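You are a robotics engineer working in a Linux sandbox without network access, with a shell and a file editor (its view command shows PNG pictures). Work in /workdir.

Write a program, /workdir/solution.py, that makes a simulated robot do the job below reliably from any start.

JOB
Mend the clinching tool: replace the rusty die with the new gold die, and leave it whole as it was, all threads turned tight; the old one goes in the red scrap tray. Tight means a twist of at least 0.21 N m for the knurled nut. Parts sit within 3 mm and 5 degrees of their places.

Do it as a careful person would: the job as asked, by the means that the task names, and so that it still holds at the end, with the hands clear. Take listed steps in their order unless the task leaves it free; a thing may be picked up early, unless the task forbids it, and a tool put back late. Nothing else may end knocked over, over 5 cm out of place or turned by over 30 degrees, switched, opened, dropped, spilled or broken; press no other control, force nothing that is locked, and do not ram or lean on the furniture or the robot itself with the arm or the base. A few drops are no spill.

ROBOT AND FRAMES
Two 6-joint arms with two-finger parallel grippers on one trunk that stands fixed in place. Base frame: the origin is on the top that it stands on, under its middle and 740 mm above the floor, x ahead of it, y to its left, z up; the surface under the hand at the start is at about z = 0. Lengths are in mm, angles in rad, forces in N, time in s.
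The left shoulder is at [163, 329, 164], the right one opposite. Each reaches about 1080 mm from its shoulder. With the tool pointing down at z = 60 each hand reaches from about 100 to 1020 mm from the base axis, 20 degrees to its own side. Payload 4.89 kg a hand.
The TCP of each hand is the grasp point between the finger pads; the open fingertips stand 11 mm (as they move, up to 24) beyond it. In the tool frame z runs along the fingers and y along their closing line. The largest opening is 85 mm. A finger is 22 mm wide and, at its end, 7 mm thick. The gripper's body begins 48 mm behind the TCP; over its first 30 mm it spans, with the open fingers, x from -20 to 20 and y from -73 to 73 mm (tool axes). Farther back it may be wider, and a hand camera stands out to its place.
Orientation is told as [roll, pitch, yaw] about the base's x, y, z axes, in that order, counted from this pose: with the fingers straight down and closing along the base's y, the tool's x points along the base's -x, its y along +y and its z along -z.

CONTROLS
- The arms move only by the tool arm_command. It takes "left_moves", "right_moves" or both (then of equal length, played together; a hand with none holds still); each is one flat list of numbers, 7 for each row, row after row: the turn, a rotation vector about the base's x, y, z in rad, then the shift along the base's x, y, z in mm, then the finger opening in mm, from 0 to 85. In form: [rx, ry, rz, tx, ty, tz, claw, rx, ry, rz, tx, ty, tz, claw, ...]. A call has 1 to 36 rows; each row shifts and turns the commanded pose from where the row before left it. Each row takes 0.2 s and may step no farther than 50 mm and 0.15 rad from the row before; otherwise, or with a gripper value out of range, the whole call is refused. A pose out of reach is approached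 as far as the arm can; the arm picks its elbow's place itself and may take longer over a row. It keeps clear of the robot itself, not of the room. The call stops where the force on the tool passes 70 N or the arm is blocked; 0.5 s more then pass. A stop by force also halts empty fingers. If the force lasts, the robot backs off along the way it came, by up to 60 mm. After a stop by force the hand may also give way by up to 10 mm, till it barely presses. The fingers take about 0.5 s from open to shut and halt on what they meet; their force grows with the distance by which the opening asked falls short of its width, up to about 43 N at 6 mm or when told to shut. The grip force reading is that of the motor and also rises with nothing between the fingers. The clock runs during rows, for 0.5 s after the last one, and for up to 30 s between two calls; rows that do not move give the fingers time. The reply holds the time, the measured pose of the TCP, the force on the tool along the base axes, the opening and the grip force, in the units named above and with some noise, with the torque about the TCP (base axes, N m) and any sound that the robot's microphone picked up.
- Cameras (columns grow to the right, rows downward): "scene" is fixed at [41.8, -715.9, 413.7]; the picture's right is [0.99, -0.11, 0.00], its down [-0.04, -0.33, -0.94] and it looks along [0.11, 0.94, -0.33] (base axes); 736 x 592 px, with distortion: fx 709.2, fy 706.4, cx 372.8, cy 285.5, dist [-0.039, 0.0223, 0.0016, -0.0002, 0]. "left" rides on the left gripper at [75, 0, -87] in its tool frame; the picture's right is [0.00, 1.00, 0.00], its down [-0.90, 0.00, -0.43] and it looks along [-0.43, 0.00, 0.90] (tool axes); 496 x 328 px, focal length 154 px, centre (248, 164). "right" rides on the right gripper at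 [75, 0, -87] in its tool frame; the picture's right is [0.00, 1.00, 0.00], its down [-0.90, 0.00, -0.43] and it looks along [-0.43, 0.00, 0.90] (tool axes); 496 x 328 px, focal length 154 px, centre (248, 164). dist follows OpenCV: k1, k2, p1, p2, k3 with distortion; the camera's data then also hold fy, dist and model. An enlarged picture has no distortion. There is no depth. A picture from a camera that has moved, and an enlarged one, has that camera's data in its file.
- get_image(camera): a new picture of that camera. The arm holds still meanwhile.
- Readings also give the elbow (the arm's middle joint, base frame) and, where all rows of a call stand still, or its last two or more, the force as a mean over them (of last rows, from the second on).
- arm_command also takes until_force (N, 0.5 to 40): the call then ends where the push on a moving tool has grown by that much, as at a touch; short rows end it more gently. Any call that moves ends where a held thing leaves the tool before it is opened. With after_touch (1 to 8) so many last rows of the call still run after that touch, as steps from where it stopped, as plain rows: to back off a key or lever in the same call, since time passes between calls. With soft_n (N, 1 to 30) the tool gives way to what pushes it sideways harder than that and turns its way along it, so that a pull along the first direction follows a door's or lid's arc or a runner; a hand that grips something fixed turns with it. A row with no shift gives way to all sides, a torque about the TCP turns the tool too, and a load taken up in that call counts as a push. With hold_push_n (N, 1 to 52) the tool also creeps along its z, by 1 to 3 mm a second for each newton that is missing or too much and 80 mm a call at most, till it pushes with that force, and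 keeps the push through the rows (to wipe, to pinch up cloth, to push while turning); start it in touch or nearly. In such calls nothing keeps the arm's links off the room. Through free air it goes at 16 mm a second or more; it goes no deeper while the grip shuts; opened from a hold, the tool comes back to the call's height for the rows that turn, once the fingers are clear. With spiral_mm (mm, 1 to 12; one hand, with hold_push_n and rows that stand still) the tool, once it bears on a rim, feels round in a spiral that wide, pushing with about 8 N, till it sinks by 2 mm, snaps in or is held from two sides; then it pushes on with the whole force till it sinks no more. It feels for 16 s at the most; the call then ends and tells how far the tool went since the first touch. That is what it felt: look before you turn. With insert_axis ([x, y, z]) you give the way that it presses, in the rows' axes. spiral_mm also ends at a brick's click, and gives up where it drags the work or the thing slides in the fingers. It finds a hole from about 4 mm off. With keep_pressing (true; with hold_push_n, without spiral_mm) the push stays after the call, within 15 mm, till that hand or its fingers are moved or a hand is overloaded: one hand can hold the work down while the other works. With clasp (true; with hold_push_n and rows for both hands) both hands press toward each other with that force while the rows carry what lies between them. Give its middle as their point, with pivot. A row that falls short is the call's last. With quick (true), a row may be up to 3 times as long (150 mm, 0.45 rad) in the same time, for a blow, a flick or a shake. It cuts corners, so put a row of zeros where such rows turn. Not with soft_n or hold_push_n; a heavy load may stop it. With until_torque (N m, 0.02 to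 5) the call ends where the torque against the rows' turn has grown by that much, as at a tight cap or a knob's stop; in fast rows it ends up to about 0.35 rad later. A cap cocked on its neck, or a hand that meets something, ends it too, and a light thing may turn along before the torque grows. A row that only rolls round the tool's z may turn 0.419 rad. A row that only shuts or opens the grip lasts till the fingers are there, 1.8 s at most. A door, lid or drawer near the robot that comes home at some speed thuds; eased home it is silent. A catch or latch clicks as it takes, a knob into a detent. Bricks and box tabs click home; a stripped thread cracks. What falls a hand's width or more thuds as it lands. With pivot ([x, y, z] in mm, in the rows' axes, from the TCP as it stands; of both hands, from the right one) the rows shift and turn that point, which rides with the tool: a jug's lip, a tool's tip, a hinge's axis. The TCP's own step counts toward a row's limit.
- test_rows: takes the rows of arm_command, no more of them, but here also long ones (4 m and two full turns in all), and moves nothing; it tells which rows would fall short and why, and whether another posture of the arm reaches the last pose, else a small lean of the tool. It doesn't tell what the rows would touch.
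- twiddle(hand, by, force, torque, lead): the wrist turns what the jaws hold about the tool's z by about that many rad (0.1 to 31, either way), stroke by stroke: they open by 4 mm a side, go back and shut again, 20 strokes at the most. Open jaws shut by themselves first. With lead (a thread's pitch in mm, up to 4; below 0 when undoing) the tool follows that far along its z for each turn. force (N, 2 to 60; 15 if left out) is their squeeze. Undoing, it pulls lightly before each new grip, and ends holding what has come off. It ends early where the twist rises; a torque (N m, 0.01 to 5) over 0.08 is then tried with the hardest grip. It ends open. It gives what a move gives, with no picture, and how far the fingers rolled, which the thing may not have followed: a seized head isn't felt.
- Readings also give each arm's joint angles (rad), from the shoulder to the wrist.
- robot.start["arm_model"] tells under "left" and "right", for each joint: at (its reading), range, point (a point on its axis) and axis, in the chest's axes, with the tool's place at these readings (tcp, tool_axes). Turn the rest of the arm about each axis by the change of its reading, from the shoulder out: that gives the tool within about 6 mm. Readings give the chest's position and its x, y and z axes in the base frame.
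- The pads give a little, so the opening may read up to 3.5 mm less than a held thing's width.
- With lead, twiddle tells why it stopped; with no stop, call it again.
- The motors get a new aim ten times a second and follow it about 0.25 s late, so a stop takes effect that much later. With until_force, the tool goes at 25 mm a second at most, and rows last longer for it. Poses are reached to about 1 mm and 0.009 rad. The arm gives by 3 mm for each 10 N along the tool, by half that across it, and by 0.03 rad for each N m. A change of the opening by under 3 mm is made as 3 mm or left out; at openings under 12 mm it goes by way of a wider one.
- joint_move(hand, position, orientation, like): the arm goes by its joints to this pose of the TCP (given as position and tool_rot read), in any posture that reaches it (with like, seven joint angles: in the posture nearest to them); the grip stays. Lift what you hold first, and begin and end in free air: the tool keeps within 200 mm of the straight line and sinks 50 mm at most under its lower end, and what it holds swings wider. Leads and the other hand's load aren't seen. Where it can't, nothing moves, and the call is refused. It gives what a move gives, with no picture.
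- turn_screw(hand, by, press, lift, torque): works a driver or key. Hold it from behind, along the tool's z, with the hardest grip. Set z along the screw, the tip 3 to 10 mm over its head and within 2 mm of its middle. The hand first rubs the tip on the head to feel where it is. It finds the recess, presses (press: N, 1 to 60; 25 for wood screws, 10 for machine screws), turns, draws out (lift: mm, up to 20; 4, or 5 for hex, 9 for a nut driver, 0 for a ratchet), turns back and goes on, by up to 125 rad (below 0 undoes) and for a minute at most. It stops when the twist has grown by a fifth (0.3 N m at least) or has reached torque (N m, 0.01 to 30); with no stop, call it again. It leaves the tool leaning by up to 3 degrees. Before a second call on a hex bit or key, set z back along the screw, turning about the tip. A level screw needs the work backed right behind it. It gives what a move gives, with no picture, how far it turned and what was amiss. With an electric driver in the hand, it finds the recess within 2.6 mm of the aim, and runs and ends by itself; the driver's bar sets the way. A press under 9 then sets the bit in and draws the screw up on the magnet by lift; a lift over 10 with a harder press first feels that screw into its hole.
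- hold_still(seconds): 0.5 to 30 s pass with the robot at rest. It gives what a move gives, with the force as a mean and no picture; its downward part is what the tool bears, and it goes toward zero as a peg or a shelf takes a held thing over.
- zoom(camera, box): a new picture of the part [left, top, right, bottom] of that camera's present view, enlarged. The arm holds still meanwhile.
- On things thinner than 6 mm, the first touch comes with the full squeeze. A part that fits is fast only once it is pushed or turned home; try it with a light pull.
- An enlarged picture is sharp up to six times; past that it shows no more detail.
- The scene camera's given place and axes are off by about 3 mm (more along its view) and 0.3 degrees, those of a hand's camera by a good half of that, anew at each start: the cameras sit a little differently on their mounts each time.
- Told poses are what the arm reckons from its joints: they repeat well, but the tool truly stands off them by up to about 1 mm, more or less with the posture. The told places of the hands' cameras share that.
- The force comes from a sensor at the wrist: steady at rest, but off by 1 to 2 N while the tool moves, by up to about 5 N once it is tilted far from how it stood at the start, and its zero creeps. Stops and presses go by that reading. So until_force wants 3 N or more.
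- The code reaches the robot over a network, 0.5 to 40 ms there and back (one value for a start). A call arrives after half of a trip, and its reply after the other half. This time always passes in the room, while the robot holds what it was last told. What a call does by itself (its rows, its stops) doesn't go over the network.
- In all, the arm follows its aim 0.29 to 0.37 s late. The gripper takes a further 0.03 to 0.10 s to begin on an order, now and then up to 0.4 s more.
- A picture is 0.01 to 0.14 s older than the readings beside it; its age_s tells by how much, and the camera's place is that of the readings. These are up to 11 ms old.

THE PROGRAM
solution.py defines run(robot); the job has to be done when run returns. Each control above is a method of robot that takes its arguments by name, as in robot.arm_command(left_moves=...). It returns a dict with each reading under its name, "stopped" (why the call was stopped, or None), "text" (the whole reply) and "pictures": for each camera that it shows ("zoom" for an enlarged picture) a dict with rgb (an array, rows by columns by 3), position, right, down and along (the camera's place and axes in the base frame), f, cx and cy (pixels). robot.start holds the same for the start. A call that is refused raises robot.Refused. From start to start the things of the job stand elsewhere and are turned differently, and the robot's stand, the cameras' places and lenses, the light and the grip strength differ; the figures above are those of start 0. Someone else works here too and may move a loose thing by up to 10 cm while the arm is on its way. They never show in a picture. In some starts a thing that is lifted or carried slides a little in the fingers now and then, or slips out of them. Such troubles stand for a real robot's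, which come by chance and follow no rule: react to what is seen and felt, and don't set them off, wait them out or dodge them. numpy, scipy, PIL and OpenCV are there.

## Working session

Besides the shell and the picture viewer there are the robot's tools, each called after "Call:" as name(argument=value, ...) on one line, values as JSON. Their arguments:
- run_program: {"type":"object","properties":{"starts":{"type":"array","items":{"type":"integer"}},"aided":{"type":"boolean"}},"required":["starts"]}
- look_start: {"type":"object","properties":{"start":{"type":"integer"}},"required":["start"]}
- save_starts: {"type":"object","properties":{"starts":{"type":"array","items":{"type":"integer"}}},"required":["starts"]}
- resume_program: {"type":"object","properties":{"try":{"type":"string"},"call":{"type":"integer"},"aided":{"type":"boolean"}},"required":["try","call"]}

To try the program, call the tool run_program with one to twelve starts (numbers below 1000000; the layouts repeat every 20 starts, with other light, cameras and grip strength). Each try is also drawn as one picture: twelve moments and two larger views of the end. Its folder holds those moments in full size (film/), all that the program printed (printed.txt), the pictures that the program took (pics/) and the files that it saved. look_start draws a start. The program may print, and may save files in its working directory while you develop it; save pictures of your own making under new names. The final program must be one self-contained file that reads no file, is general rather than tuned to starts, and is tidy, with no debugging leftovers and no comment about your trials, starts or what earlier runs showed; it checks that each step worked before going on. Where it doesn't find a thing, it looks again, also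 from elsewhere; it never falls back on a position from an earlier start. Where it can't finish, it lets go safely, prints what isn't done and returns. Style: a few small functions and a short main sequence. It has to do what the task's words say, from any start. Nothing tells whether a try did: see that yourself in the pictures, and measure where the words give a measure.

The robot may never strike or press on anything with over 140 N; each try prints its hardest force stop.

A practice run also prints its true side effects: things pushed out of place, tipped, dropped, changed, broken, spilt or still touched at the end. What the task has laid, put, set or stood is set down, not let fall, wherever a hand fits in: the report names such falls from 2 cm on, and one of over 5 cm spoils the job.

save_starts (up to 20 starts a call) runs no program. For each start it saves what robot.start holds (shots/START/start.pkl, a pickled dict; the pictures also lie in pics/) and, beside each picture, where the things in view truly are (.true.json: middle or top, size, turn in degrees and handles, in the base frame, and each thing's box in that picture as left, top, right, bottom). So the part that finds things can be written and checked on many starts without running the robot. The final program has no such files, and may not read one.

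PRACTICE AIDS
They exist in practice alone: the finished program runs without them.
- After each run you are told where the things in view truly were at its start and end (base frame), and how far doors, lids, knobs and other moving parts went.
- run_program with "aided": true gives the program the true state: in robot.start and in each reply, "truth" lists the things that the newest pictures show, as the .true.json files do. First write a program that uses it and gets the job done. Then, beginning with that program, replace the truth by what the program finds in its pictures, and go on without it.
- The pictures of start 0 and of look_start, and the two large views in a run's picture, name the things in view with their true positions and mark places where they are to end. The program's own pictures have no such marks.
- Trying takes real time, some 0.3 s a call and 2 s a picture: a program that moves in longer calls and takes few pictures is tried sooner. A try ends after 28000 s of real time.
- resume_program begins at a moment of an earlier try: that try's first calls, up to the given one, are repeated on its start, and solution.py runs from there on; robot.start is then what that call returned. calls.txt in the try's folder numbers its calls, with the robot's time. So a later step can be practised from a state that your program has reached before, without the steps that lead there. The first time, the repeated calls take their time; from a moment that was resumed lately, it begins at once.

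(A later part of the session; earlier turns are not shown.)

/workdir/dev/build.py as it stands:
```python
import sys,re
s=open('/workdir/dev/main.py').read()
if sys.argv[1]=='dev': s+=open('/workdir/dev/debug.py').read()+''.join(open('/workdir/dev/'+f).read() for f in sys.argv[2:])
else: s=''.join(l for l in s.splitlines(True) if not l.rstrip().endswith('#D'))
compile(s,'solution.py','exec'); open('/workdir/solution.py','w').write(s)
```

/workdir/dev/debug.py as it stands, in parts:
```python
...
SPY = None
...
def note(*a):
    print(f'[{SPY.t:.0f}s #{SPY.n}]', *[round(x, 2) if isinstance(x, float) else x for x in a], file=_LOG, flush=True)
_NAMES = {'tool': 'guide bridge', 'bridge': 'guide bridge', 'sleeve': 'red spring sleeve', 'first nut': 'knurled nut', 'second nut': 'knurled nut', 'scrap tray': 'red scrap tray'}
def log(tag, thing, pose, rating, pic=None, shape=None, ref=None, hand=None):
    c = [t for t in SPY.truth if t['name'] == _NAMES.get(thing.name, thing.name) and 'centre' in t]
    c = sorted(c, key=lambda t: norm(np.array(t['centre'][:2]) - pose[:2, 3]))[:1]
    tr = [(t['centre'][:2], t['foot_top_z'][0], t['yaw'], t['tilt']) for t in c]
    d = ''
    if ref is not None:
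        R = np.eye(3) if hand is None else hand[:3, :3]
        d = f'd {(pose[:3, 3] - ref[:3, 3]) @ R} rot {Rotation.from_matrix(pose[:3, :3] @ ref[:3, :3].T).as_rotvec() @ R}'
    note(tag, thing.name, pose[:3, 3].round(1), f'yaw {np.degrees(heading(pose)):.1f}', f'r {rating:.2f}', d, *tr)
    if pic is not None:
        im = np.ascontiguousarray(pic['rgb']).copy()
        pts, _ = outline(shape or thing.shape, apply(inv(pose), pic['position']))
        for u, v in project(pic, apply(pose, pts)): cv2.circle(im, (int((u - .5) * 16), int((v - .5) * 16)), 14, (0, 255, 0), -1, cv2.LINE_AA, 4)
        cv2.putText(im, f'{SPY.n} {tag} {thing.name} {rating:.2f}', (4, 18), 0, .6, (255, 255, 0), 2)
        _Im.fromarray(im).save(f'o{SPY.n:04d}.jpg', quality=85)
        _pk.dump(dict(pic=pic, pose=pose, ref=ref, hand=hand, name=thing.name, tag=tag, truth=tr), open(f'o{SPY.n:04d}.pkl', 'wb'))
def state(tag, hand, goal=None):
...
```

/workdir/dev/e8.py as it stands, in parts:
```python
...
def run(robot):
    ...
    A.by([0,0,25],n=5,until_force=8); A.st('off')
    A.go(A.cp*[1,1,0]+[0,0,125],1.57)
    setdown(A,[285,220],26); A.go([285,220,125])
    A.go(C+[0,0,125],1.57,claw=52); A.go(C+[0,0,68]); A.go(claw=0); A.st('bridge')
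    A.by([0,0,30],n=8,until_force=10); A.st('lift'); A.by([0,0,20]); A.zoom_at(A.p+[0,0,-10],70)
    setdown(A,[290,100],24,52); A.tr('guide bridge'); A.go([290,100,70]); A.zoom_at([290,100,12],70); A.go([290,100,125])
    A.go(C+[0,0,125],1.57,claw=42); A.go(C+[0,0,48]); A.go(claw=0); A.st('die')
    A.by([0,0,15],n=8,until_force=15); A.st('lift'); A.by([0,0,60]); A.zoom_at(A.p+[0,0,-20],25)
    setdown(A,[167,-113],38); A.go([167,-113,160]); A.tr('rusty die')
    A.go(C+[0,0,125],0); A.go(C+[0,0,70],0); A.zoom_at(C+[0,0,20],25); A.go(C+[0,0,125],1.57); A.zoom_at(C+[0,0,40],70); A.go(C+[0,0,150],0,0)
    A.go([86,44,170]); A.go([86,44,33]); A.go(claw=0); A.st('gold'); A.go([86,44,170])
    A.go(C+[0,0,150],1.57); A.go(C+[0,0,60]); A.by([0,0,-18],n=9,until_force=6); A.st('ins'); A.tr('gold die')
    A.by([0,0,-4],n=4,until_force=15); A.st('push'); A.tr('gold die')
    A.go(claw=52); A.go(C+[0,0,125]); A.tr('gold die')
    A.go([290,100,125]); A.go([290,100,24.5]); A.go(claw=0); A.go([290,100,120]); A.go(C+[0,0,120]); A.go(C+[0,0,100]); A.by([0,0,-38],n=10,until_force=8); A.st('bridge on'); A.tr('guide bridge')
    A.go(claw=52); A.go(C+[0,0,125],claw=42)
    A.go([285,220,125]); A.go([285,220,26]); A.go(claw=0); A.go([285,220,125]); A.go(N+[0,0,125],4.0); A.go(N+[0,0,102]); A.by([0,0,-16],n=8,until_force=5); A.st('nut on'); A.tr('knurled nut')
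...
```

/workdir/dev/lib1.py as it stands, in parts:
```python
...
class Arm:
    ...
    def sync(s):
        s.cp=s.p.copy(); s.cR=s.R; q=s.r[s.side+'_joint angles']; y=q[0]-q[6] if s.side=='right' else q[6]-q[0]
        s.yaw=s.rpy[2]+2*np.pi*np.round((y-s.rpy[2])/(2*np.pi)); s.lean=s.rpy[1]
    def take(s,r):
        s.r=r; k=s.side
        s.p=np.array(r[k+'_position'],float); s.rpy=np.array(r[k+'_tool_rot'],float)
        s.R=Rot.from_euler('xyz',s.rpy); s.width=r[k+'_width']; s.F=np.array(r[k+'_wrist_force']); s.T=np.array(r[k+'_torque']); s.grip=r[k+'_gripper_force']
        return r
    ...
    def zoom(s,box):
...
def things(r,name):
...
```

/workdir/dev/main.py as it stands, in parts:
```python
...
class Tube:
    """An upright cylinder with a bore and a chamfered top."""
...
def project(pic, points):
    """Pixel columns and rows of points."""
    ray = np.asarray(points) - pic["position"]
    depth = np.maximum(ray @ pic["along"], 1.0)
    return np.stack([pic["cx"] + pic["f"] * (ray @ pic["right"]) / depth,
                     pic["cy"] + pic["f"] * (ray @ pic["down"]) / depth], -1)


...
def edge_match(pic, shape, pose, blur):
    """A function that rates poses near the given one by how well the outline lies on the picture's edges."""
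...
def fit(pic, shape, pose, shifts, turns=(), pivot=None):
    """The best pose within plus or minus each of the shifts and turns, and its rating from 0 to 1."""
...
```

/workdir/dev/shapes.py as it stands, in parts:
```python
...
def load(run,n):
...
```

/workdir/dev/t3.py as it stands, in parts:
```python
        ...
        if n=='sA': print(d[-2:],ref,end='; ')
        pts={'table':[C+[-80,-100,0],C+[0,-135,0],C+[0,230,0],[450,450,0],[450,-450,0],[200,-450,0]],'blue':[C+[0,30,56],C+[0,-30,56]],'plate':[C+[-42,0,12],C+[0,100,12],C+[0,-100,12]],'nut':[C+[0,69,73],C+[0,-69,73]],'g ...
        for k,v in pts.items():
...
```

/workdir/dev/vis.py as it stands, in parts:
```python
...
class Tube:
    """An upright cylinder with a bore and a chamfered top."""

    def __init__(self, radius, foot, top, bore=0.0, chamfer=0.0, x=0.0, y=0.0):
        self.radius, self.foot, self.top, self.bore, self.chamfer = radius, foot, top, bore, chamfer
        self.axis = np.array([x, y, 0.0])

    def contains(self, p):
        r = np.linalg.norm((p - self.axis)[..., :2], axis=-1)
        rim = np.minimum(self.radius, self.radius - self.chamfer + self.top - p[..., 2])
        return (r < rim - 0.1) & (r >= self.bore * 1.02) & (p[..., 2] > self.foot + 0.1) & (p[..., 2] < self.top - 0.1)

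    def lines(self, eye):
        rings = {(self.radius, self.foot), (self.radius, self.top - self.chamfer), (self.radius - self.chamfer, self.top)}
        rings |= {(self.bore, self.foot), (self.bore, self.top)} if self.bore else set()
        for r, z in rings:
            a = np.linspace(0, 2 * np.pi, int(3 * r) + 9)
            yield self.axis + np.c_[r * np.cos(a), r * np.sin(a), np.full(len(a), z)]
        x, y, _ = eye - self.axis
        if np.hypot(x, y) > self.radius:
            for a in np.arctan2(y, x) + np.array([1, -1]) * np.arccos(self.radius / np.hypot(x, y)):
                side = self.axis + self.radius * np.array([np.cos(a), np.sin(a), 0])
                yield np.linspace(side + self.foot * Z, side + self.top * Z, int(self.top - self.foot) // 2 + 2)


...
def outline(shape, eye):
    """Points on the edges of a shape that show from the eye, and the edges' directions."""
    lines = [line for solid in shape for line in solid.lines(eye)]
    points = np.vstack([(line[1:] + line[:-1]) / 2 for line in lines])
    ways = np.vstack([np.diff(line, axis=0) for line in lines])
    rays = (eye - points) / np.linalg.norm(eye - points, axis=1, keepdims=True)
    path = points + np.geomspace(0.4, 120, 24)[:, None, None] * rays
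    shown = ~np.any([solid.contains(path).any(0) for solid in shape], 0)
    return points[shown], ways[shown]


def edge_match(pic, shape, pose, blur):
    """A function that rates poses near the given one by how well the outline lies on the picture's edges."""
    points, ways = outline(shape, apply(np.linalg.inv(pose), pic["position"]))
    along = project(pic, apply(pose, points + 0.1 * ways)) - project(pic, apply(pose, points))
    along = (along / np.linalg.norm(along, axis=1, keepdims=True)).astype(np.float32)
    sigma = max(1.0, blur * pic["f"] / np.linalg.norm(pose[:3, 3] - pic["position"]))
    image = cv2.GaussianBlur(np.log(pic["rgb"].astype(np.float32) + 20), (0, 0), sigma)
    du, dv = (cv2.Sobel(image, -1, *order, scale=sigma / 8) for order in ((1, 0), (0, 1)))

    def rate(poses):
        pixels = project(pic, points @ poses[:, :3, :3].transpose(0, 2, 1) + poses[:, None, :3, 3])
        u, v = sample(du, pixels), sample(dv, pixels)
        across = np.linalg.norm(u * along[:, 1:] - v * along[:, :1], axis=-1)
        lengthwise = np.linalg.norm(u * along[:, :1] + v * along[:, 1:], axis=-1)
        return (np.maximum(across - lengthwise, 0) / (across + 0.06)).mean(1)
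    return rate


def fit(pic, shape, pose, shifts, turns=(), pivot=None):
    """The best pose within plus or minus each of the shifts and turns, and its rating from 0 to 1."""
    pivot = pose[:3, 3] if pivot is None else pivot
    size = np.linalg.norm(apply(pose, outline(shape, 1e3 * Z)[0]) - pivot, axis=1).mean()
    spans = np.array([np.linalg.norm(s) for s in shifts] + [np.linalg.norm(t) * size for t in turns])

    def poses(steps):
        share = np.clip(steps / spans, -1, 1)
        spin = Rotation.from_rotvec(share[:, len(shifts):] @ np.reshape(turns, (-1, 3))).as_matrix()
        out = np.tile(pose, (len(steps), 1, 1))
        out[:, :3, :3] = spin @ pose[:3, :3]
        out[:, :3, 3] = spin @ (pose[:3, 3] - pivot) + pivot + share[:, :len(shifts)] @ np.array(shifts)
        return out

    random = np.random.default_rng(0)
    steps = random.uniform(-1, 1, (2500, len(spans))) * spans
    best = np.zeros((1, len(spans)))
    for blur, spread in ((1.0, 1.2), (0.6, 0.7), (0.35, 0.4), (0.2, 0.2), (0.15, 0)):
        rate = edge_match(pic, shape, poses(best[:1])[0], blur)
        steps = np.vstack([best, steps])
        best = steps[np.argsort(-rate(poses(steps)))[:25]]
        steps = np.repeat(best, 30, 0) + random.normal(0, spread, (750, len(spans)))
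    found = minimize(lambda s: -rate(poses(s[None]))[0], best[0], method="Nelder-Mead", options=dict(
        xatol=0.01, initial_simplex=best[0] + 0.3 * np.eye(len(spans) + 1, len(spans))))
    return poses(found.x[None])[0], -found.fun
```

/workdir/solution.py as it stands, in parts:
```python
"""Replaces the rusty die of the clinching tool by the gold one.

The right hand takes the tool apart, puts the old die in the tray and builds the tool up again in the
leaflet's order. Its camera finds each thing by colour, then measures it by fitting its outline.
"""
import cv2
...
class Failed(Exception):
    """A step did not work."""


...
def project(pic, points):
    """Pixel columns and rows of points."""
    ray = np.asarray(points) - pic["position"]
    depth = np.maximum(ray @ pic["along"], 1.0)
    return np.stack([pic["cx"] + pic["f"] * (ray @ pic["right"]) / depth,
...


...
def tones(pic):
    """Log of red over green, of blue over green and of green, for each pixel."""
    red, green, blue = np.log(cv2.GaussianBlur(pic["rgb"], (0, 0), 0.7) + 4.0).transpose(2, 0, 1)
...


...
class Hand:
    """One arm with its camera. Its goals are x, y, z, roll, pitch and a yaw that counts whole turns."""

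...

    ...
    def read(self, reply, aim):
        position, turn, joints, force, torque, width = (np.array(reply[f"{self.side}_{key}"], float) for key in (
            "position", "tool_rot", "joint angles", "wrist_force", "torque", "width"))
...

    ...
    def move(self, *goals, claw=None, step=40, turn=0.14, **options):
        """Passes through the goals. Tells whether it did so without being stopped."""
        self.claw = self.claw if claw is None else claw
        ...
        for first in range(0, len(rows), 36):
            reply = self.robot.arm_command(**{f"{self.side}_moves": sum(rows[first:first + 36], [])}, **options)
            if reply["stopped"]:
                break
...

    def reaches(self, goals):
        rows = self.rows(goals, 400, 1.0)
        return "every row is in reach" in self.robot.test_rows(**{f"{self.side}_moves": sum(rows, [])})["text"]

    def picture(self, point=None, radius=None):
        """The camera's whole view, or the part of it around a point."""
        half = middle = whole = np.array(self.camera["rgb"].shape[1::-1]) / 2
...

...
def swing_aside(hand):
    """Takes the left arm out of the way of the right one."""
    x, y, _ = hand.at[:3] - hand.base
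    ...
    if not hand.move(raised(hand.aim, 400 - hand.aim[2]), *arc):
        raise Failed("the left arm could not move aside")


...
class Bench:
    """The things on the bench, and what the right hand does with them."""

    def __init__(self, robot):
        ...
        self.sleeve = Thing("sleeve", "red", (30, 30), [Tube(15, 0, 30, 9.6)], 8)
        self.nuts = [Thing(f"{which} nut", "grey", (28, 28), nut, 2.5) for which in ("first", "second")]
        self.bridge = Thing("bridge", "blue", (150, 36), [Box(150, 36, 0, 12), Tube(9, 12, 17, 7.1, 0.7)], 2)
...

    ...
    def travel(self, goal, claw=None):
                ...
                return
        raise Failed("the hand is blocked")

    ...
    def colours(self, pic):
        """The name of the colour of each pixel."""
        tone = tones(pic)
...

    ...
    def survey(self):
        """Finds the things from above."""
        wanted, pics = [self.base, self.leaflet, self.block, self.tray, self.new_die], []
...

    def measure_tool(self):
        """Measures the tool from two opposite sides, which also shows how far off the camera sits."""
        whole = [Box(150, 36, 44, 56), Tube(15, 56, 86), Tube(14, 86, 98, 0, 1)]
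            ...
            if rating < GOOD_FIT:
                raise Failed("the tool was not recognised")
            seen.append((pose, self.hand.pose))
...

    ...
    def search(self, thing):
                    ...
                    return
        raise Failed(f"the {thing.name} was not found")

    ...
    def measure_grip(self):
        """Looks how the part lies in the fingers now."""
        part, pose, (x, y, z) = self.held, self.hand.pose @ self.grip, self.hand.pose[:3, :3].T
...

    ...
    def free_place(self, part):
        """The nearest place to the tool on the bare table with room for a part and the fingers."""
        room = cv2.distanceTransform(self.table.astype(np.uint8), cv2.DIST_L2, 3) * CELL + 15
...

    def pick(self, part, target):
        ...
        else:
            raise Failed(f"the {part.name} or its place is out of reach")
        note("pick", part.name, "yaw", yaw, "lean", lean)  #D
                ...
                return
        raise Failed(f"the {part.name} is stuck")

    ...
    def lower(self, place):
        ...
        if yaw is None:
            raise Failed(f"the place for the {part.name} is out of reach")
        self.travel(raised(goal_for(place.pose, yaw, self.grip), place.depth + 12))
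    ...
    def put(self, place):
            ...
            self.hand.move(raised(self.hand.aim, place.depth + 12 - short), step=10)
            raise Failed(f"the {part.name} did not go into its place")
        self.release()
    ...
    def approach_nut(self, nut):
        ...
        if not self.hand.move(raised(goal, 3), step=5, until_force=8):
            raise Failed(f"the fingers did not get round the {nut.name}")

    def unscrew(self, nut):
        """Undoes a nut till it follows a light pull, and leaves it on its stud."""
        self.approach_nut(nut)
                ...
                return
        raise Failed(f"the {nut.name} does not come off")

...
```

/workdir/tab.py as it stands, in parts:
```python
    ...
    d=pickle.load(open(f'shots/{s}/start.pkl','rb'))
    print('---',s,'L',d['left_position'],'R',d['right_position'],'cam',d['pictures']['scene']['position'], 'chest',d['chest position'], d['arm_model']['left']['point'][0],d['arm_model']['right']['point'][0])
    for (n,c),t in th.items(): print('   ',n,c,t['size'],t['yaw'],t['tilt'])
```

View /workdir/pics/m.png

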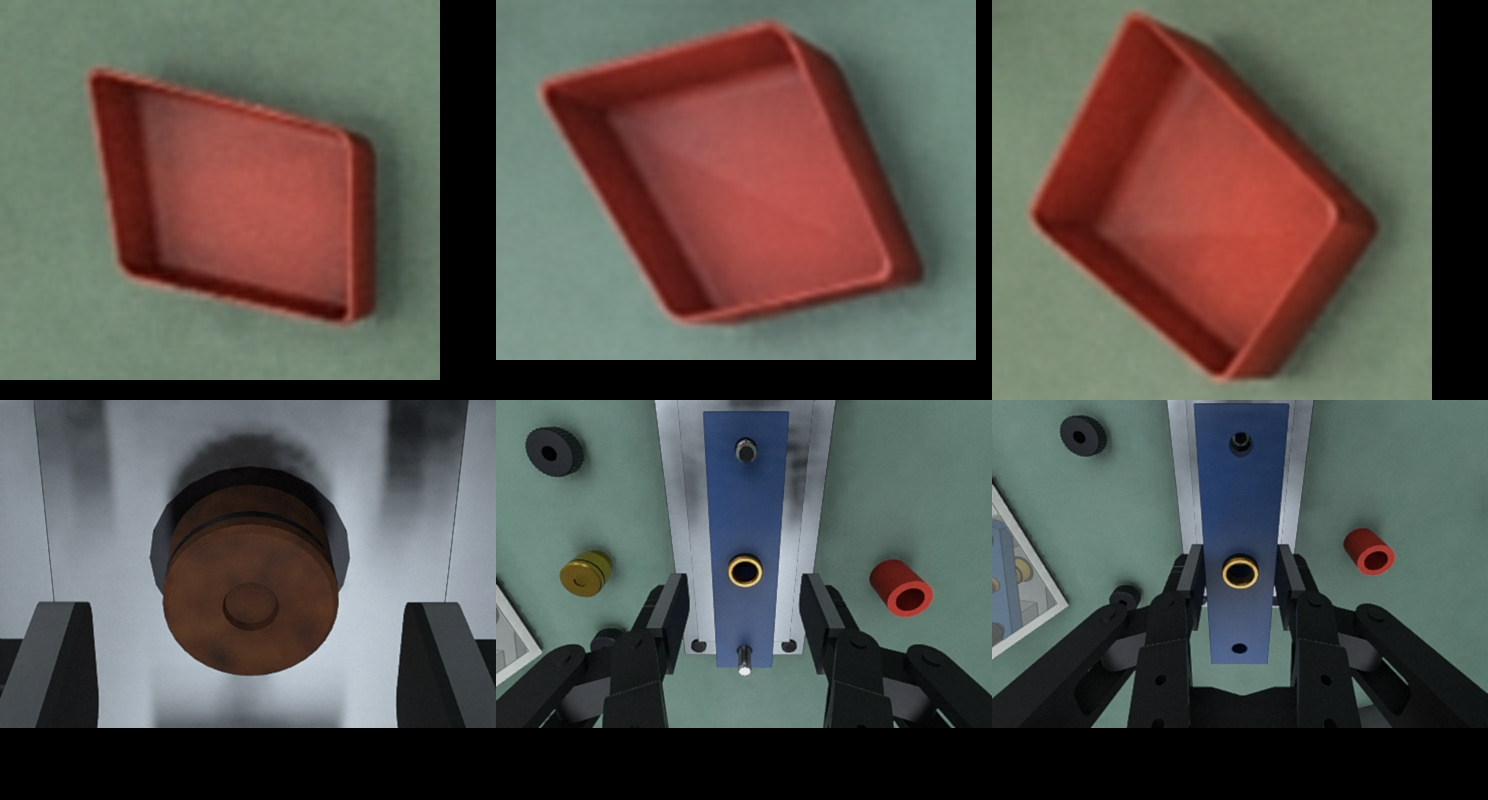

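```bash
cd /workdir/dev; cat > t5.py <<'E'
import main as M, pickle, numpy as np, glob
from main import *
from scipy.optimize import minimize
np.set_printoptions(precision=2,suppress=True,linewidth=200)
D=[(102,64),(114,0),(166,64),(178,0),(257,0),(277,64),(318,56),(322,0),(335,64),(381,56),(109,13),(173,13),(264,84),(329,84)]
data=[(pickle.load(open(f'/workdir/runs/013_start21/o{n:04d}.pkl','rb')),z) for n,z in D]
g=np.mgrid[-1.2:1.21:.15,-1.2:1.21:.15].reshape(2,-1).T
def shape(v):
    r,k,b,c,top=v; return [Tube(8,0,k,b),Tube(r,k,top,b,c)]
def score(v):
    out=[]
    for d,z in data:
        P=d['pose'].copy(); ray=P[:3,3]-d['pic']['position']; P[:3,3]+=ray*(z-P[2,3])/ray[2]
        Ps=np.tile(P,(len(g),1,1)); Ps[:,:2,3]+=g
        out.append(edge_match(d['pic'],shape(v),P,.15)(Ps).max())
    return np.mean(out)
v=np.array([13.85,5.5,4.3,1,17]); best=score(v)
for it in range(2):
  for i,st in enumerate([.07,.3,.08,.12]):
    for k in (-3,-2,-1,1,2,3):
        w=v.copy(); w[i]+=k*st/(it+1); s=score(w)
        if s>best: best,vb=s,w
    v=locals().get('vb',v); print(v,round(best,3))
out=[]
for d,z in data:
    P=d['pose'].copy(); P[2,3]=z
    Q,s=fit(d['pic'],shape(v),P,[3*X,3*Y,4*Z]); out.append((s,Q[2,3]-z))
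print(np.array(out).T)
E
python3 t5.py; nproc
```

```text
[13.85  5.5   4.3   1.   17.  ] 0.501
[13.85  5.8   4.3   1.   17.  ] 0.504
[13.85  5.8   4.38  1.   17.  ] 0.504
[13.85  5.8   4.38  0.88 17.  ] 0.51
[13.81  5.8   4.38  0.88 17.  ] 0.511
[13.81  5.8   4.38  0.88 17.  ] 0.511
[13.81  5.8   4.38  0.88 17.  ] 0.511
[13.81  5.8   4.38  0.88 17.  ] 0.511
[[ 0.52  0.52  0.55  0.52  0.52  0.52  0.51  0.51  0.51  0.49  0.55  0.51  0.52  0.48]
 [-0.08  0.5  -0.03  0.31  0.37 -0.14  0.11  0.39 -0.16  0.16  0.21  0.32 -0.71 -0.  ]]
2
```

```bash
cd /workdir/dev; cp main.py main_v1.py; cat > main.py <<'E'
"""Replaces the rusty die of the clinching tool by the gold one.

The right hand takes the tool apart, puts the old die in the tray and builds the tool up again in the
leaflet's order. Its camera finds each thing by colour, then measures it by fitting its outline.
"""
import cv2
import numpy as np
from numpy.linalg import inv, norm
from scipy.optimize import minimize
from scipy.spatial.transform import Rotation

X, Y, Z = np.eye(3)
TURN = 2 * np.pi
TIP = 23.5          # the fingertips stand so far beyond the TCP when they hold a part
PITCH = 1.25        # of the studs' thread
TIGHT = 0.36        # twist given to the nuts, N m
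CLEAR = 12          # room kept between the travelling hand and all things
GOOD_FIT = 0.3
LEANS = (0, -0.3, 0.3, -0.5, -0.7, 0.7, -0.9, 0.9, -2.35, 2.35)
VIEWS = [(200, 100, 350), (380, 100, 350), (300, -150, 350), (280, 350, 350)]
TONES = {"table": (0, 0), "blue": (-0.05, 0.42), "grey": (0.16, 0.1), "gold": (0.38, -0.8),
         "wood": (0.38, -0.23), "red": (0.85, 0.04), "rust": (0.63, -0.18)}
CELL = 3.0
GRID = np.mgrid[-150:750:CELL, -600:800:CELL, 0:1][..., 0].transpose(1, 2, 0)


class Failed(Exception):
    """A step did not work."""


# ---------------------------------------------------------------- shapes

def frame(x=0.0, y=0.0, z=0.0, roll=0.0, pitch=0.0, yaw=0.0):
    pose = np.eye(4)
    pose[:3, :3] = Rotation.from_euler("xyz", [roll, pitch, yaw]).as_matrix()
    pose[:3, 3] = x, y, z
    return pose


def apply(pose, points):
    return np.asarray(points) @ pose[:3, :3].T + pose[:3, 3]


def heading(pose):
    return np.arctan2(pose[1, 0], pose[0, 0])


def tilt(pose):
    return np.arccos(np.clip(pose[2, 2], -1, 1))


def square(reach, step):
    """The points of a level grid around the origin."""
    return np.mgrid[-reach:reach + 0.1:step, -reach:reach + 0.1:step, 0:1][..., 0].transpose(1, 2, 0)


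class Tube:
    """An upright cylinder with a bore and a chamfered top."""

    def __init__(self, radius, foot, top, bore=0.0, chamfer=0.0, x=0.0):
        self.radius, self.foot, self.top, self.bore, self.chamfer, self.axis = radius, foot, top, bore, chamfer, x * X

    def gap(self, points):
        r, z = norm((points - self.axis)[..., :2], axis=-1), points[..., 2]
        rim = np.minimum(self.radius, self.radius - self.chamfer + self.top - np.minimum(z, self.top))
        return np.max([r - rim, (self.bore or -np.inf) - r, self.foot - z, z - self.top], 0)

    def lines(self, eye):
        rings = {(self.radius, self.foot), (self.radius, self.top - self.chamfer), (self.radius - self.chamfer, self.top)}
        rings |= {(self.bore, self.foot), (self.bore, self.top)} if self.bore else set()
        for r, z in rings:
            a = np.linspace(0, TURN, int(3 * r) + 9)
            yield self.axis + np.c_[r * np.cos(a), r * np.sin(a), np.full(len(a), z)]
        x, y, _ = eye - self.axis
        if np.hypot(x, y) > self.radius:
            for a in np.arctan2(y, x) + np.array([1, -1]) * np.arccos(self.radius / np.hypot(x, y)):
                side = self.axis + self.radius * np.array([np.cos(a), np.sin(a), 0])
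                yield np.linspace(side + self.foot * Z, side + self.top * Z, int(self.top - self.foot) // 2 + 2)


class Box:
    def __init__(self, length, width, foot, top, x=0.0, y=0.0):
        self.half, self.top = np.array([length, width, top - foot]) / 2, top
        self.middle = np.array([x, y, (top + foot) / 2])

    def gap(self, points):
        return (np.abs(points - self.middle) - self.half).max(-1)

    def lines(self, eye):
        for k in range(3):
            for signs in ([1, 1, 1], [1, 1, -1], [1, -1, 1], [1, -1, -1]):
                end = self.half * np.roll(signs, k)
                yield self.middle + np.linspace(end, end - 2 * end[k] * np.eye(3)[k], int(self.half[k] / 2) + 2)


class Thing:
    """Something on the bench. A part also has the height over its foot down to which the fingers may
    reach, and the tilts at which it can lie."""

    def __init__(self, name, colour, size, shape, low=0.0, rests=(0,)):
        self.name, self.colour, self.size, self.shape, self.low, self.rests = name, colour, size, shape, low, rests
        self.top = max(solid.top for solid in shape)
        self.middle = self.top / 2 * Z
        self.points = np.vstack([line for solid in shape for line in solid.lines(1e3 * Z)])
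        self.radius = norm(self.points - self.middle, axis=1).max()
        self.round = isinstance(shape[0], Tube)
        self.pose = self.place = None

    def gap(self, points):
        local = apply(inv(self.pose), points)
        return np.min([solid.gap(local) for solid in self.shape], 0)

    def resting(self, x=0.0, y=0.0, pitch=0.0, yaw=0.0):
        """Its pose on the table, tilted and turned so, with its middle over a point."""
        pose = frame(pitch=pitch, yaw=yaw)
        pose[:3, 3] = np.r_[(x, y) - apply(pose, self.middle)[:2], -apply(pose, self.points)[:, 2].min()]
        return pose


class Place:
    """A pose for a part, on a carrier or on the table."""

    def __init__(self, pose, carrier=None):
        self.local, self.carrier = pose, carrier

    @property
    def pose(self):
        return self.local if self.carrier is None else self.carrier.pose @ self.local


# ---------------------------------------------------------------- pictures

def project(pic, points):
    """Pixel columns and rows of points."""
    ray = np.asarray(points) - pic["position"]
    depth = np.maximum(ray @ pic["along"], 1.0)
    return np.stack([pic["cx"] + pic["f"] * (ray @ pic["right"]) / depth,
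                     pic["cy"] + pic["f"] * (ray @ pic["down"]) / depth], -1)


def sample(image, pixels):
    return cv2.remap(np.asarray(image, np.float32), (pixels - 0.5).astype(np.float32), None, cv2.INTER_LINEAR)


def tones(pic):
    """Log of red over green, of blue over green and of green, for each pixel."""
    red, green, blue = np.log(cv2.GaussianBlur(pic["rgb"], (0, 0), 0.7) + 4.0).transpose(2, 0, 1)
    return np.dstack([red - green, blue - green, green])


def silhouette(pic, thing):
    hull = cv2.convexHull(project(pic, apply(thing.pose, thing.points)).astype(np.int32))
    return cv2.dilate(cv2.fillConvexPoly(np.zeros(pic["rgb"].shape[:2], np.uint8), hull, 1), np.ones((5, 5))) > 0


def match_box(chart, length, width, yaws, open_end=False):
    """Pose and rating of the rectangle that best fits a chart of votes from -1 to 1."""
    x, y, _ = square(CELL * (np.hypot(length, width) // (2 * CELL) + 6), CELL).transpose(2, 0, 1)
    found = []
    for yaw in yaws:
        u, v = x * np.cos(yaw) + y * np.sin(yaw), y * np.cos(yaw) - x * np.sin(yaw)
        gap = np.maximum(np.abs(u) - length / 2, np.abs(v) - width / 2)
        inside, around = gap < 0, (gap >= 0) & (gap < 12) & ((u < length / 2) | (not open_end))
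        rating = cv2.filter2D(chart, -1, (inside / inside.sum() - around / around.sum()) / 2)
        found.append((frame(*GRID.reshape(-1, 3)[rating.argmax()], yaw=yaw), rating.max()))
    return best_of(found)


def best_of(rated):
    return max(rated, key=lambda pair: pair[1])


def outline(shape, eye):
    """Points on the edges of a shape that show from the eye, and the edges' directions."""
    lines = [line for solid in shape for line in solid.lines(eye)]
    points = np.vstack([(line[1:] + line[:-1]) / 2 for line in lines])
    ways = np.vstack([np.diff(line, axis=0) for line in lines])
    path = points + np.geomspace(0.4, 120, 24)[:, None, None] * (eye - points) / norm(eye - points, axis=1)[:, None]
    shown = np.min([solid.gap(path).min(0) for solid in shape], 0) > -0.1
    return points[shown], ways[shown]


def slopes(pic, sigma):
    """The slopes of the blurred picture along its rows and its columns."""
    if sigma not in pic:
        image = cv2.GaussianBlur(np.log(pic["rgb"].astype(np.float32) + 20), (0, 0), sigma)
        pic[sigma] = [cv2.Sobel(image, -1, *order, scale=sigma / 8) for order in ((1, 0), (0, 1))]
    return pic[sigma]


def edge_match(pic, shape, pose, blur, every=1):
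    """A function that rates poses near the given one by how well the outline lies on the picture's edges."""
    points, ways = (rows[::every] for rows in outline(shape, apply(inv(pose), pic["position"])))
    along = project(pic, apply(pose, points + 0.1 * ways)) - project(pic, apply(pose, points))
    along = (along / (norm(along, axis=1, keepdims=True) + 1e-9)).astype(np.float32)
    du, dv = slopes(pic, max(1.0, round(blur * pic["f"] / norm(pose[:3, 3] - pic["position"]), 1)))

    def rate(poses):
        pixels = project(pic, points @ poses[:, :3, :3].transpose(0, 2, 1) + poses[:, None, :3, 3])
        u, v = sample(du, pixels), sample(dv, pixels)
        across = norm(u * along[:, 1:] - v * along[:, :1], axis=-1)
        lengthwise = norm(u * along[:, :1] + v * along[:, 1:], axis=-1)
        return (np.maximum(across - lengthwise, 0) / (across + 0.06)).mean(1)
    return rate


def fit(pics, shape, pose, shifts, turns=(), pivot=(0, 0, 0)):
    """The best pose within plus or minus each of the shifts and turns, and its rating from 0 to 1."""
    size = norm(outline(shape, 1e3 * Z)[0] - pivot, axis=1).mean()
    spans = np.array([norm(shift) for shift in shifts] + [norm(turn) * size for turn in turns])
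    pivot = apply(pose, pivot)

    def poses(steps):
        share = np.clip(steps / spans, -1, 1)
        spin = Rotation.from_rotvec(share[:, len(shifts):] @ np.reshape(turns, (-1, 3))).as_matrix()
        out = np.tile(pose, (len(steps), 1, 1))
        out[:, :3, :3] = spin @ pose[:3, :3]
        out[:, :3, 3] = spin @ (pose[:3, 3] - pivot) + pivot + share[:, :len(shifts)] @ np.array(shifts)
        return out

    def rate(steps):
        return np.mean([match(poses(steps)) for match in matches], 0)

    random = np.random.default_rng(0)
    steps = random.uniform(-1, 1, (2000, len(spans))) * spans
    best = np.zeros((1, len(spans)))
    for blur, spread in ((1.0, 1.4), (0.8, 0.9), (0.5, 0.6), (0.35, 0.35), (0.2, 0.2), (0.15, 0)):
        matches = [edge_match(pic, shape, poses(best[:1])[0], blur) for pic in pics]
        steps = np.vstack([best, steps])
        best = steps[np.argsort(-rate(steps))[:20]]
        steps = np.repeat(best, 25, 0) + random.normal(0, spread, (500, len(spans)))
    found = minimize(lambda step: -rate(step[None])[0], best[0], method="Nelder-Mead", options=dict(
        xatol=0.01, initial_simplex=best[0] + 0.3 * np.eye(len(spans) + 1, len(spans))))
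    return poses(found.x[None])[0], -found.fun


def likely_poses(pics, part, spot, things, tilts):
    """The poses that best suit the pictures among all those in which a part can lie near a spot."""
    ground = spot + square(140, 2)
    levels = np.arange(1, 100, 2)[:, None, None, None] * Z
    solid = np.any([thing.gap(ground + levels) < 0 for thing in things if thing.gap(spot) < 200] + [levels[..., 2] * ground[..., 2] < 0], 0)
    height = (solid * (levels[..., 2] + 1)).max(0)
    shifts, found = square(45, 3).reshape(-1, 3), []
    for pitch in tilts:
        turns = 1 if part.round and abs(np.sin(pitch)) < 0.01 else int(1.4 * part.radius)
        for yaw in np.arange(turns) * TURN / turns:
            pose = part.resting(*spot[:2], pitch, yaw)
            core = apply(pose, (part.points[::3] - part.middle) * (1 - 2.5 / part.radius) + part.middle)
            cells = np.round((core[:, :2] + shifts[:, None, :2] - ground[0, 0, :2]) / 2).astype(int).clip(0, 140)
            poses = np.tile(pose, (len(shifts), 1, 1))
            poses[:, :3, 3] += shifts + (height[cells[..., 0], cells[..., 1]] - core[:, 2]).max(1, initial=0)[:, None] * Z
            ratings = sum(edge_match(pic, part.shape, pose, 1.2, 2)(poses) for pic in pics)
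            found.append((poses[ratings.argmax()], ratings.max()))
    return [pose for pose, _ in sorted(found, key=lambda pair: -pair[1])[:6]]


# ---------------------------------------------------------------- the hand

class Hand:
    """One arm with its camera. Its goals are x, y, z, roll, pitch and a yaw that counts whole turns."""

    SLACK = np.repeat([0.5, 0.004], 3)

    def __init__(self, robot, side):
        self.robot, self.side, self.claw = robot, side, 85.0
        self.read(robot.start, None)
        self.base = np.array(robot.start["arm_model"][side]["point"][0], float)
        pic, back = robot.start["pictures"][side], inv(self.pose)
        self.camera = dict(pic, position=apply(back, pic["position"]),
                           **{axis: back[:3, :3] @ pic[axis] for axis in ("right", "down", "along")})
        self.camera_error = np.zeros(3)

    def read(self, reply, aim):
        position, turn, joints, force, torque, width = (np.array(reply[f"{self.side}_{key}"], float) for key in (
            "position", "tool_rot", "joint angles", "wrist_force", "torque", "width"))
        turn[2] += TURN * np.round((joints[0] - joints[6] - turn[2]) / TURN)
        self.at, self.force, self.twist, self.width = np.r_[position, turn], force, torque[2], float(width)
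        self.pose, self.middle_yaw = frame(*self.at), joints[0]
        if aim is None:
            self.aim = self.at
        else:
            self.aim = self.at + np.clip(0.7 * (aim - self.at), -self.SLACK, self.SLACK)

    def rows(self, goals, step, turn):
        rows = []
        for start, goal in zip([self.aim, *goals], goals):
            count = int(max(norm((goal - start)[:3]) / step, norm((goal - start)[3:]) / turn)) + 1
            path = np.linspace(start, goal, count + 1)
            spins = Rotation.from_euler("xyz", path[:, 3:])
            rows += np.c_[(spins[1:] * spins[:-1].inv()).as_rotvec(), np.diff(path[:, :3], axis=0),
                          np.full(count, self.claw)].tolist()
        return rows

    def move(self, *goals, claw=None, step=40, turn=0.14, **options):
        """Passes through the goals. Tells whether it did so without being stopped."""
        self.claw = self.claw if claw is None else claw
        goals = goals or [self.aim]
        rows = self.rows(goals, step, turn)
        for first in range(0, len(rows), 36):
            reply = self.robot.arm_command(**{f"{self.side}_moves": sum(rows[first:first + 36], [])}, **options)
            if reply["stopped"]:
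                break
        self.read(reply, None if reply["stopped"] else goals[-1])
        return not reply["stopped"]

    def reaches(self, goal):
        height = max(self.aim[2], goal[2] + 60, 130)
        rows = self.rows([at_height(self.aim, height), at_height(goal, height), goal], 400, 1.0)
        return "every row is in reach" in self.robot.test_rows(**{f"{self.side}_moves": sum(rows, [])})["text"]

    def picture(self, point=None, radius=None):
        """The camera's whole view, or the part of it around a point."""
        half = middle = whole = np.array(self.camera["rgb"].shape[1::-1]) / 2
        if point is not None:
            local = apply(inv(self.pose), point) - self.camera_error
            depth = (local - self.camera["position"]) @ self.camera["along"]
            half = whole * np.clip(self.camera["f"] * radius / depth / whole[1], 0.17, 1)
            middle = np.clip(project(self.camera, local), half, 2 * whole - half)
        pic = self.robot.zoom(camera=self.side, box=np.r_[middle - half, middle + half].tolist())["pictures"]["zoom"]
        pic = dict(pic, **{axis: np.array(pic[axis], float) for axis in ("right", "down", "along")})
        return dict(pic, position=pic["position"] + self.pose[:3, :3] @ self.camera_error)

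    def balls(self, goal, opening):
        """Middles and radii of balls that fill the fingers, the gripper, its camera and the wrist."""
        finger = [(x, y, -TIP, 0) for x in (-11, 0, 11) for y in (0, 7)]
        finger += [(0, 8, 0, 11), (0, 18, 28, 15), (0, 50 - opening / 2, 60, 23)]
        balls = np.array([(x, side * (y + opening / 2), z, r) for x, y, z, r in finger for side in (-1, 1)]
                         + [(0, 0, 110, 48), (-78, 0, 92, 26), (0, 0, 180, 50), (0, 0, 242, 60)])
        pose = frame(*goal)
        middles = apply(pose, balls[:, :3])
        x, y, _ = middles[-1] - self.base
        swing = np.arctan2(y, x) - np.arcsin(133 / max(np.hypot(x, y), 133))
        left = np.array([-np.sin(swing), np.cos(swing), 0])
        inward = np.cross(pose[:3, 2], left)
        joint = middles[-1] + 100 * inward / norm(inward)
        return np.c_[np.vstack([middles, joint, joint - 127 * left]), np.r_[balls[:, 3], 60, 60]]


def raised(goal, by):
    return goal + [0, 0, by, 0, 0, 0]


def at_height(goal, z):
    return raised(goal, z - goal[2])


def grip_on(part, lean):
    """The pose of a part in a hand that leans by so much from the part's axis."""
    aside = np.clip(11 * np.sin(lean), -4, 4)
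    rise = (11 - abs(aside)) * abs(np.sin(lean))
    tips = part.low + rise if abs(lean) < np.pi / 2 else part.top - 2 - rise
    return inv(frame(z=tips, pitch=lean) @ frame(x=-aside * np.sign(np.cos(lean)), z=TIP))


def goal_for(pose, grip, near=1.0):
    """The hand's goal that gives a gripped part this pose, with its yaw near the given one."""
    hand = pose @ inv(grip)
    roll, pitch, yaw = Rotation.from_matrix(hand[:3, :3]).as_euler("xyz")
    return np.r_[hand[:3, 3], roll, pitch, yaw + TURN * np.round((near - yaw) / TURN)]


def swing_aside(hand):
    """Takes the left arm out of the way of the right one."""
    x, y, _ = hand.at[:3] - hand.base
    start = np.arctan2(y, x)
    arc = [np.r_[hand.base[:2] + 560 * np.array([np.cos(a), np.sin(a)]), 400, 0, 0, a - start]
           for a in np.linspace(start, np.radians(150), 7)[1:]]
    if not hand.move(at_height(hand.aim, 400), *arc):
        raise Failed("the left arm could not move aside")


# ---------------------------------------------------------------- the work

class Bench:
    """The things on the bench, and what the right hand does with them."""

    def __init__(self, robot):
        any_way = (0, np.pi / 2, np.pi)
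        die = [Tube(10, 0, 8), Tube(14, 8, 26, 4.5, 1), Tube(4.7, 8, 23.3)]
        nut = [Tube(8, 0, 5.8, 4.4), Tube(13.8, 5.8, 17, 4.4, 0.9)]
        punch = [Tube(3, 0, 6), Tube(6, 6, 43.5), Tube(14, 43.5, 55.5, 0, 1)]
        studs = [Tube(radius, 22, top, x=x) for x in (-60, 60) for radius, top in ((12, 44), (4, 72))]
        walls = [Box(140, 4, 0, 35, y=y) for y in (-53, 53)] + [Box(4, 110, 0, 35, x) for x in (-68, 68)]
        self.base = Thing("tool", "grey", (220, 100), [Box(220, 100, 0, 12), Box(170, 64, 12, 22), *studs])
        self.leaflet = Thing("leaflet", "grey", (40, 420), [Box(70, 450, 0, 297, 35)])
        self.block = Thing("parts block", "wood", (200, 70), [Box(200, 70, 0, 26)])
        self.tray = Thing("scrap tray", "red", (140, 110), [Box(140, 110, 0, 4), *walls])
        self.punch = Thing("punch", "grey", (28, 28), punch, 43.5, (0, 1.36, np.pi))
        self.sleeve = Thing("sleeve", "red", (30, 30), [Tube(15, 0, 30, 9.6)], 8, any_way[:2])
        self.nuts = [Thing(f"{which} nut", "grey", (28, 28), nut, 2.5, any_way) for which in ("first", "second")]
        self.bridge = Thing("bridge", "blue", (150, 36), [Box(150, 36, 0, 12), Tube(9, 12, 17, 7.1, 0.7)], 2)
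        self.old_die = Thing("rusty die", "rust", (28, 28), die, 10.5, any_way)
        self.new_die = Thing("gold die", "gold", (28, 28), die, 10.5, any_way)
        self.homes = {part: Place(frame(x=x, z=z), self.base) for part, x, z in (
            (self.old_die, 0, 14), (self.bridge, 0, 44), (self.nuts[0], -60, 56), (self.nuts[1], 60, 56),
            (self.sleeve, 0, 56), (self.punch, 0, 42.5))}
        self.thread_starts = {nut: Place(self.homes[nut].local @ frame(z=8), self.base) for nut in self.nuts}
        self.seat = self.homes[self.old_die]
        self.hole = Place(frame(x=-75, z=5), self.block)
        self.scrap = Place(frame(z=4), self.tray)
        self.things = [self.base, self.leaflet, self.block, self.tray, self.new_die, *self.homes]
        self.hand = Hand(robot, "right")
        self.held = self.grip = self.table_tone = None
        self.table = np.zeros(GRID.shape[:2], bool)

    def others(self, part=None):
        return [thing for thing in self.things if thing not in (part, self.held) and thing.pose is not None]

    def settle(self, carrier, pose):
        """Notes the pose of a thing, and with it those of the parts on it."""
        carrier.pose = pose
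        for part in self.things:
            if part.place and part.place.carrier is carrier:
                part.pose = part.place.pose

    # moving

    def gaps(self, balls, skip=None):
        points = balls[..., :3]
        return np.min([points[..., 2]] + [thing.gap(points) for thing in self.others(skip)], 0) - balls[..., 3]

    def lowest(self, goals):
        """For each goal, the least height at which the hand and its load stay clear of all things."""
        goals = [at_height(goal, 420) for goal in goals]
        balls = np.array([self.hand.balls(goal, self.held.size[1] if self.held else self.hand.claw) for goal in goals])
        if self.held:
            load = np.vstack([self.held.points[::4], self.held.points[::4] * [1, 0, 1]])
            load = np.array([apply(frame(*goal) @ self.grip, load) for goal in goals])
            balls = np.hstack([balls, np.pad(load, ((0, 0), (0, 0), (0, 1)))])
        heights = np.full(len(goals), 420.0)
        for _ in range(40):
            room = np.maximum(self.gaps(balls).min(1) - CLEAR, 0)
            heights -= room
            balls[..., 2] -= room[:, None]
        return heights

    def travel(self, goal, claw=None, floor=0):
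        """Goes to a goal, or as low over it as is clear. A load stays close above what it passes."""
        self.hand.claw = self.hand.claw if claw is None else claw
        for _ in range(3):
            start = self.hand.aim
            count = int(max(norm((goal - start)[:2]) / 18, norm((goal - start)[3:]) / 0.13)) + 2
            path = np.linspace(start, goal, count)
            heights = np.maximum(self.lowest(path), floor)
            end = at_height(goal, max(goal[2], heights[-1]))
            if not self.held:
                heights = np.maximum(heights + 12, path[:, 2])
            heights[[0, -1]] = np.maximum(heights[[0, -1]], [start[2], end[2]])
            apart = np.abs(np.arange(count) - np.arange(count)[:, None])
            path[:, 2] = (heights - 20 * np.maximum(apart - 1, 0)).max(1)
            arrived = self.hand.move(*path, end, end, step=30)
            self.check_grip()
            if arrived:
                return
        raise Failed("the hand is blocked")

    def rise(self, **options):
        return self.hand.move(at_height(self.hand.aim, max(self.hand.aim[2], *self.lowest([self.hand.aim]))),
                              step=10, **options)

    def stances(self, part, pose, grip):
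        """The turns of a part about its own axis at which the hand can hold it at a pose, roomiest first."""
        rated = []
        for spin in np.arange(0, TURN, np.pi / 6 if part.round else np.pi):
            goal = goal_for(pose @ frame(yaw=spin), grip)
            balls = self.hand.balls(goal, part.size[1] + 12)
            gaps, wanted = self.gaps(balls, part), np.minimum(balls[:, 3] + 3, 20)
            if (gaps > -wanted / 2).all() and tilt(frame(*goal)) < 1.15:
                cramp = (np.maximum(wanted - gaps, 0) ** 2).sum() + 10 * abs(goal[5] - np.pi / 2) + 200 * abs(goal[3])
                rated.append((cramp, spin, goal))
        return (frame(yaw=spin) for _, spin, goal in sorted(rated) if self.hand.reaches(goal))

    def stance(self, part, pose, grip):
        return next(self.stances(part, pose, grip), None)

    # looking

    def colours(self, pic):
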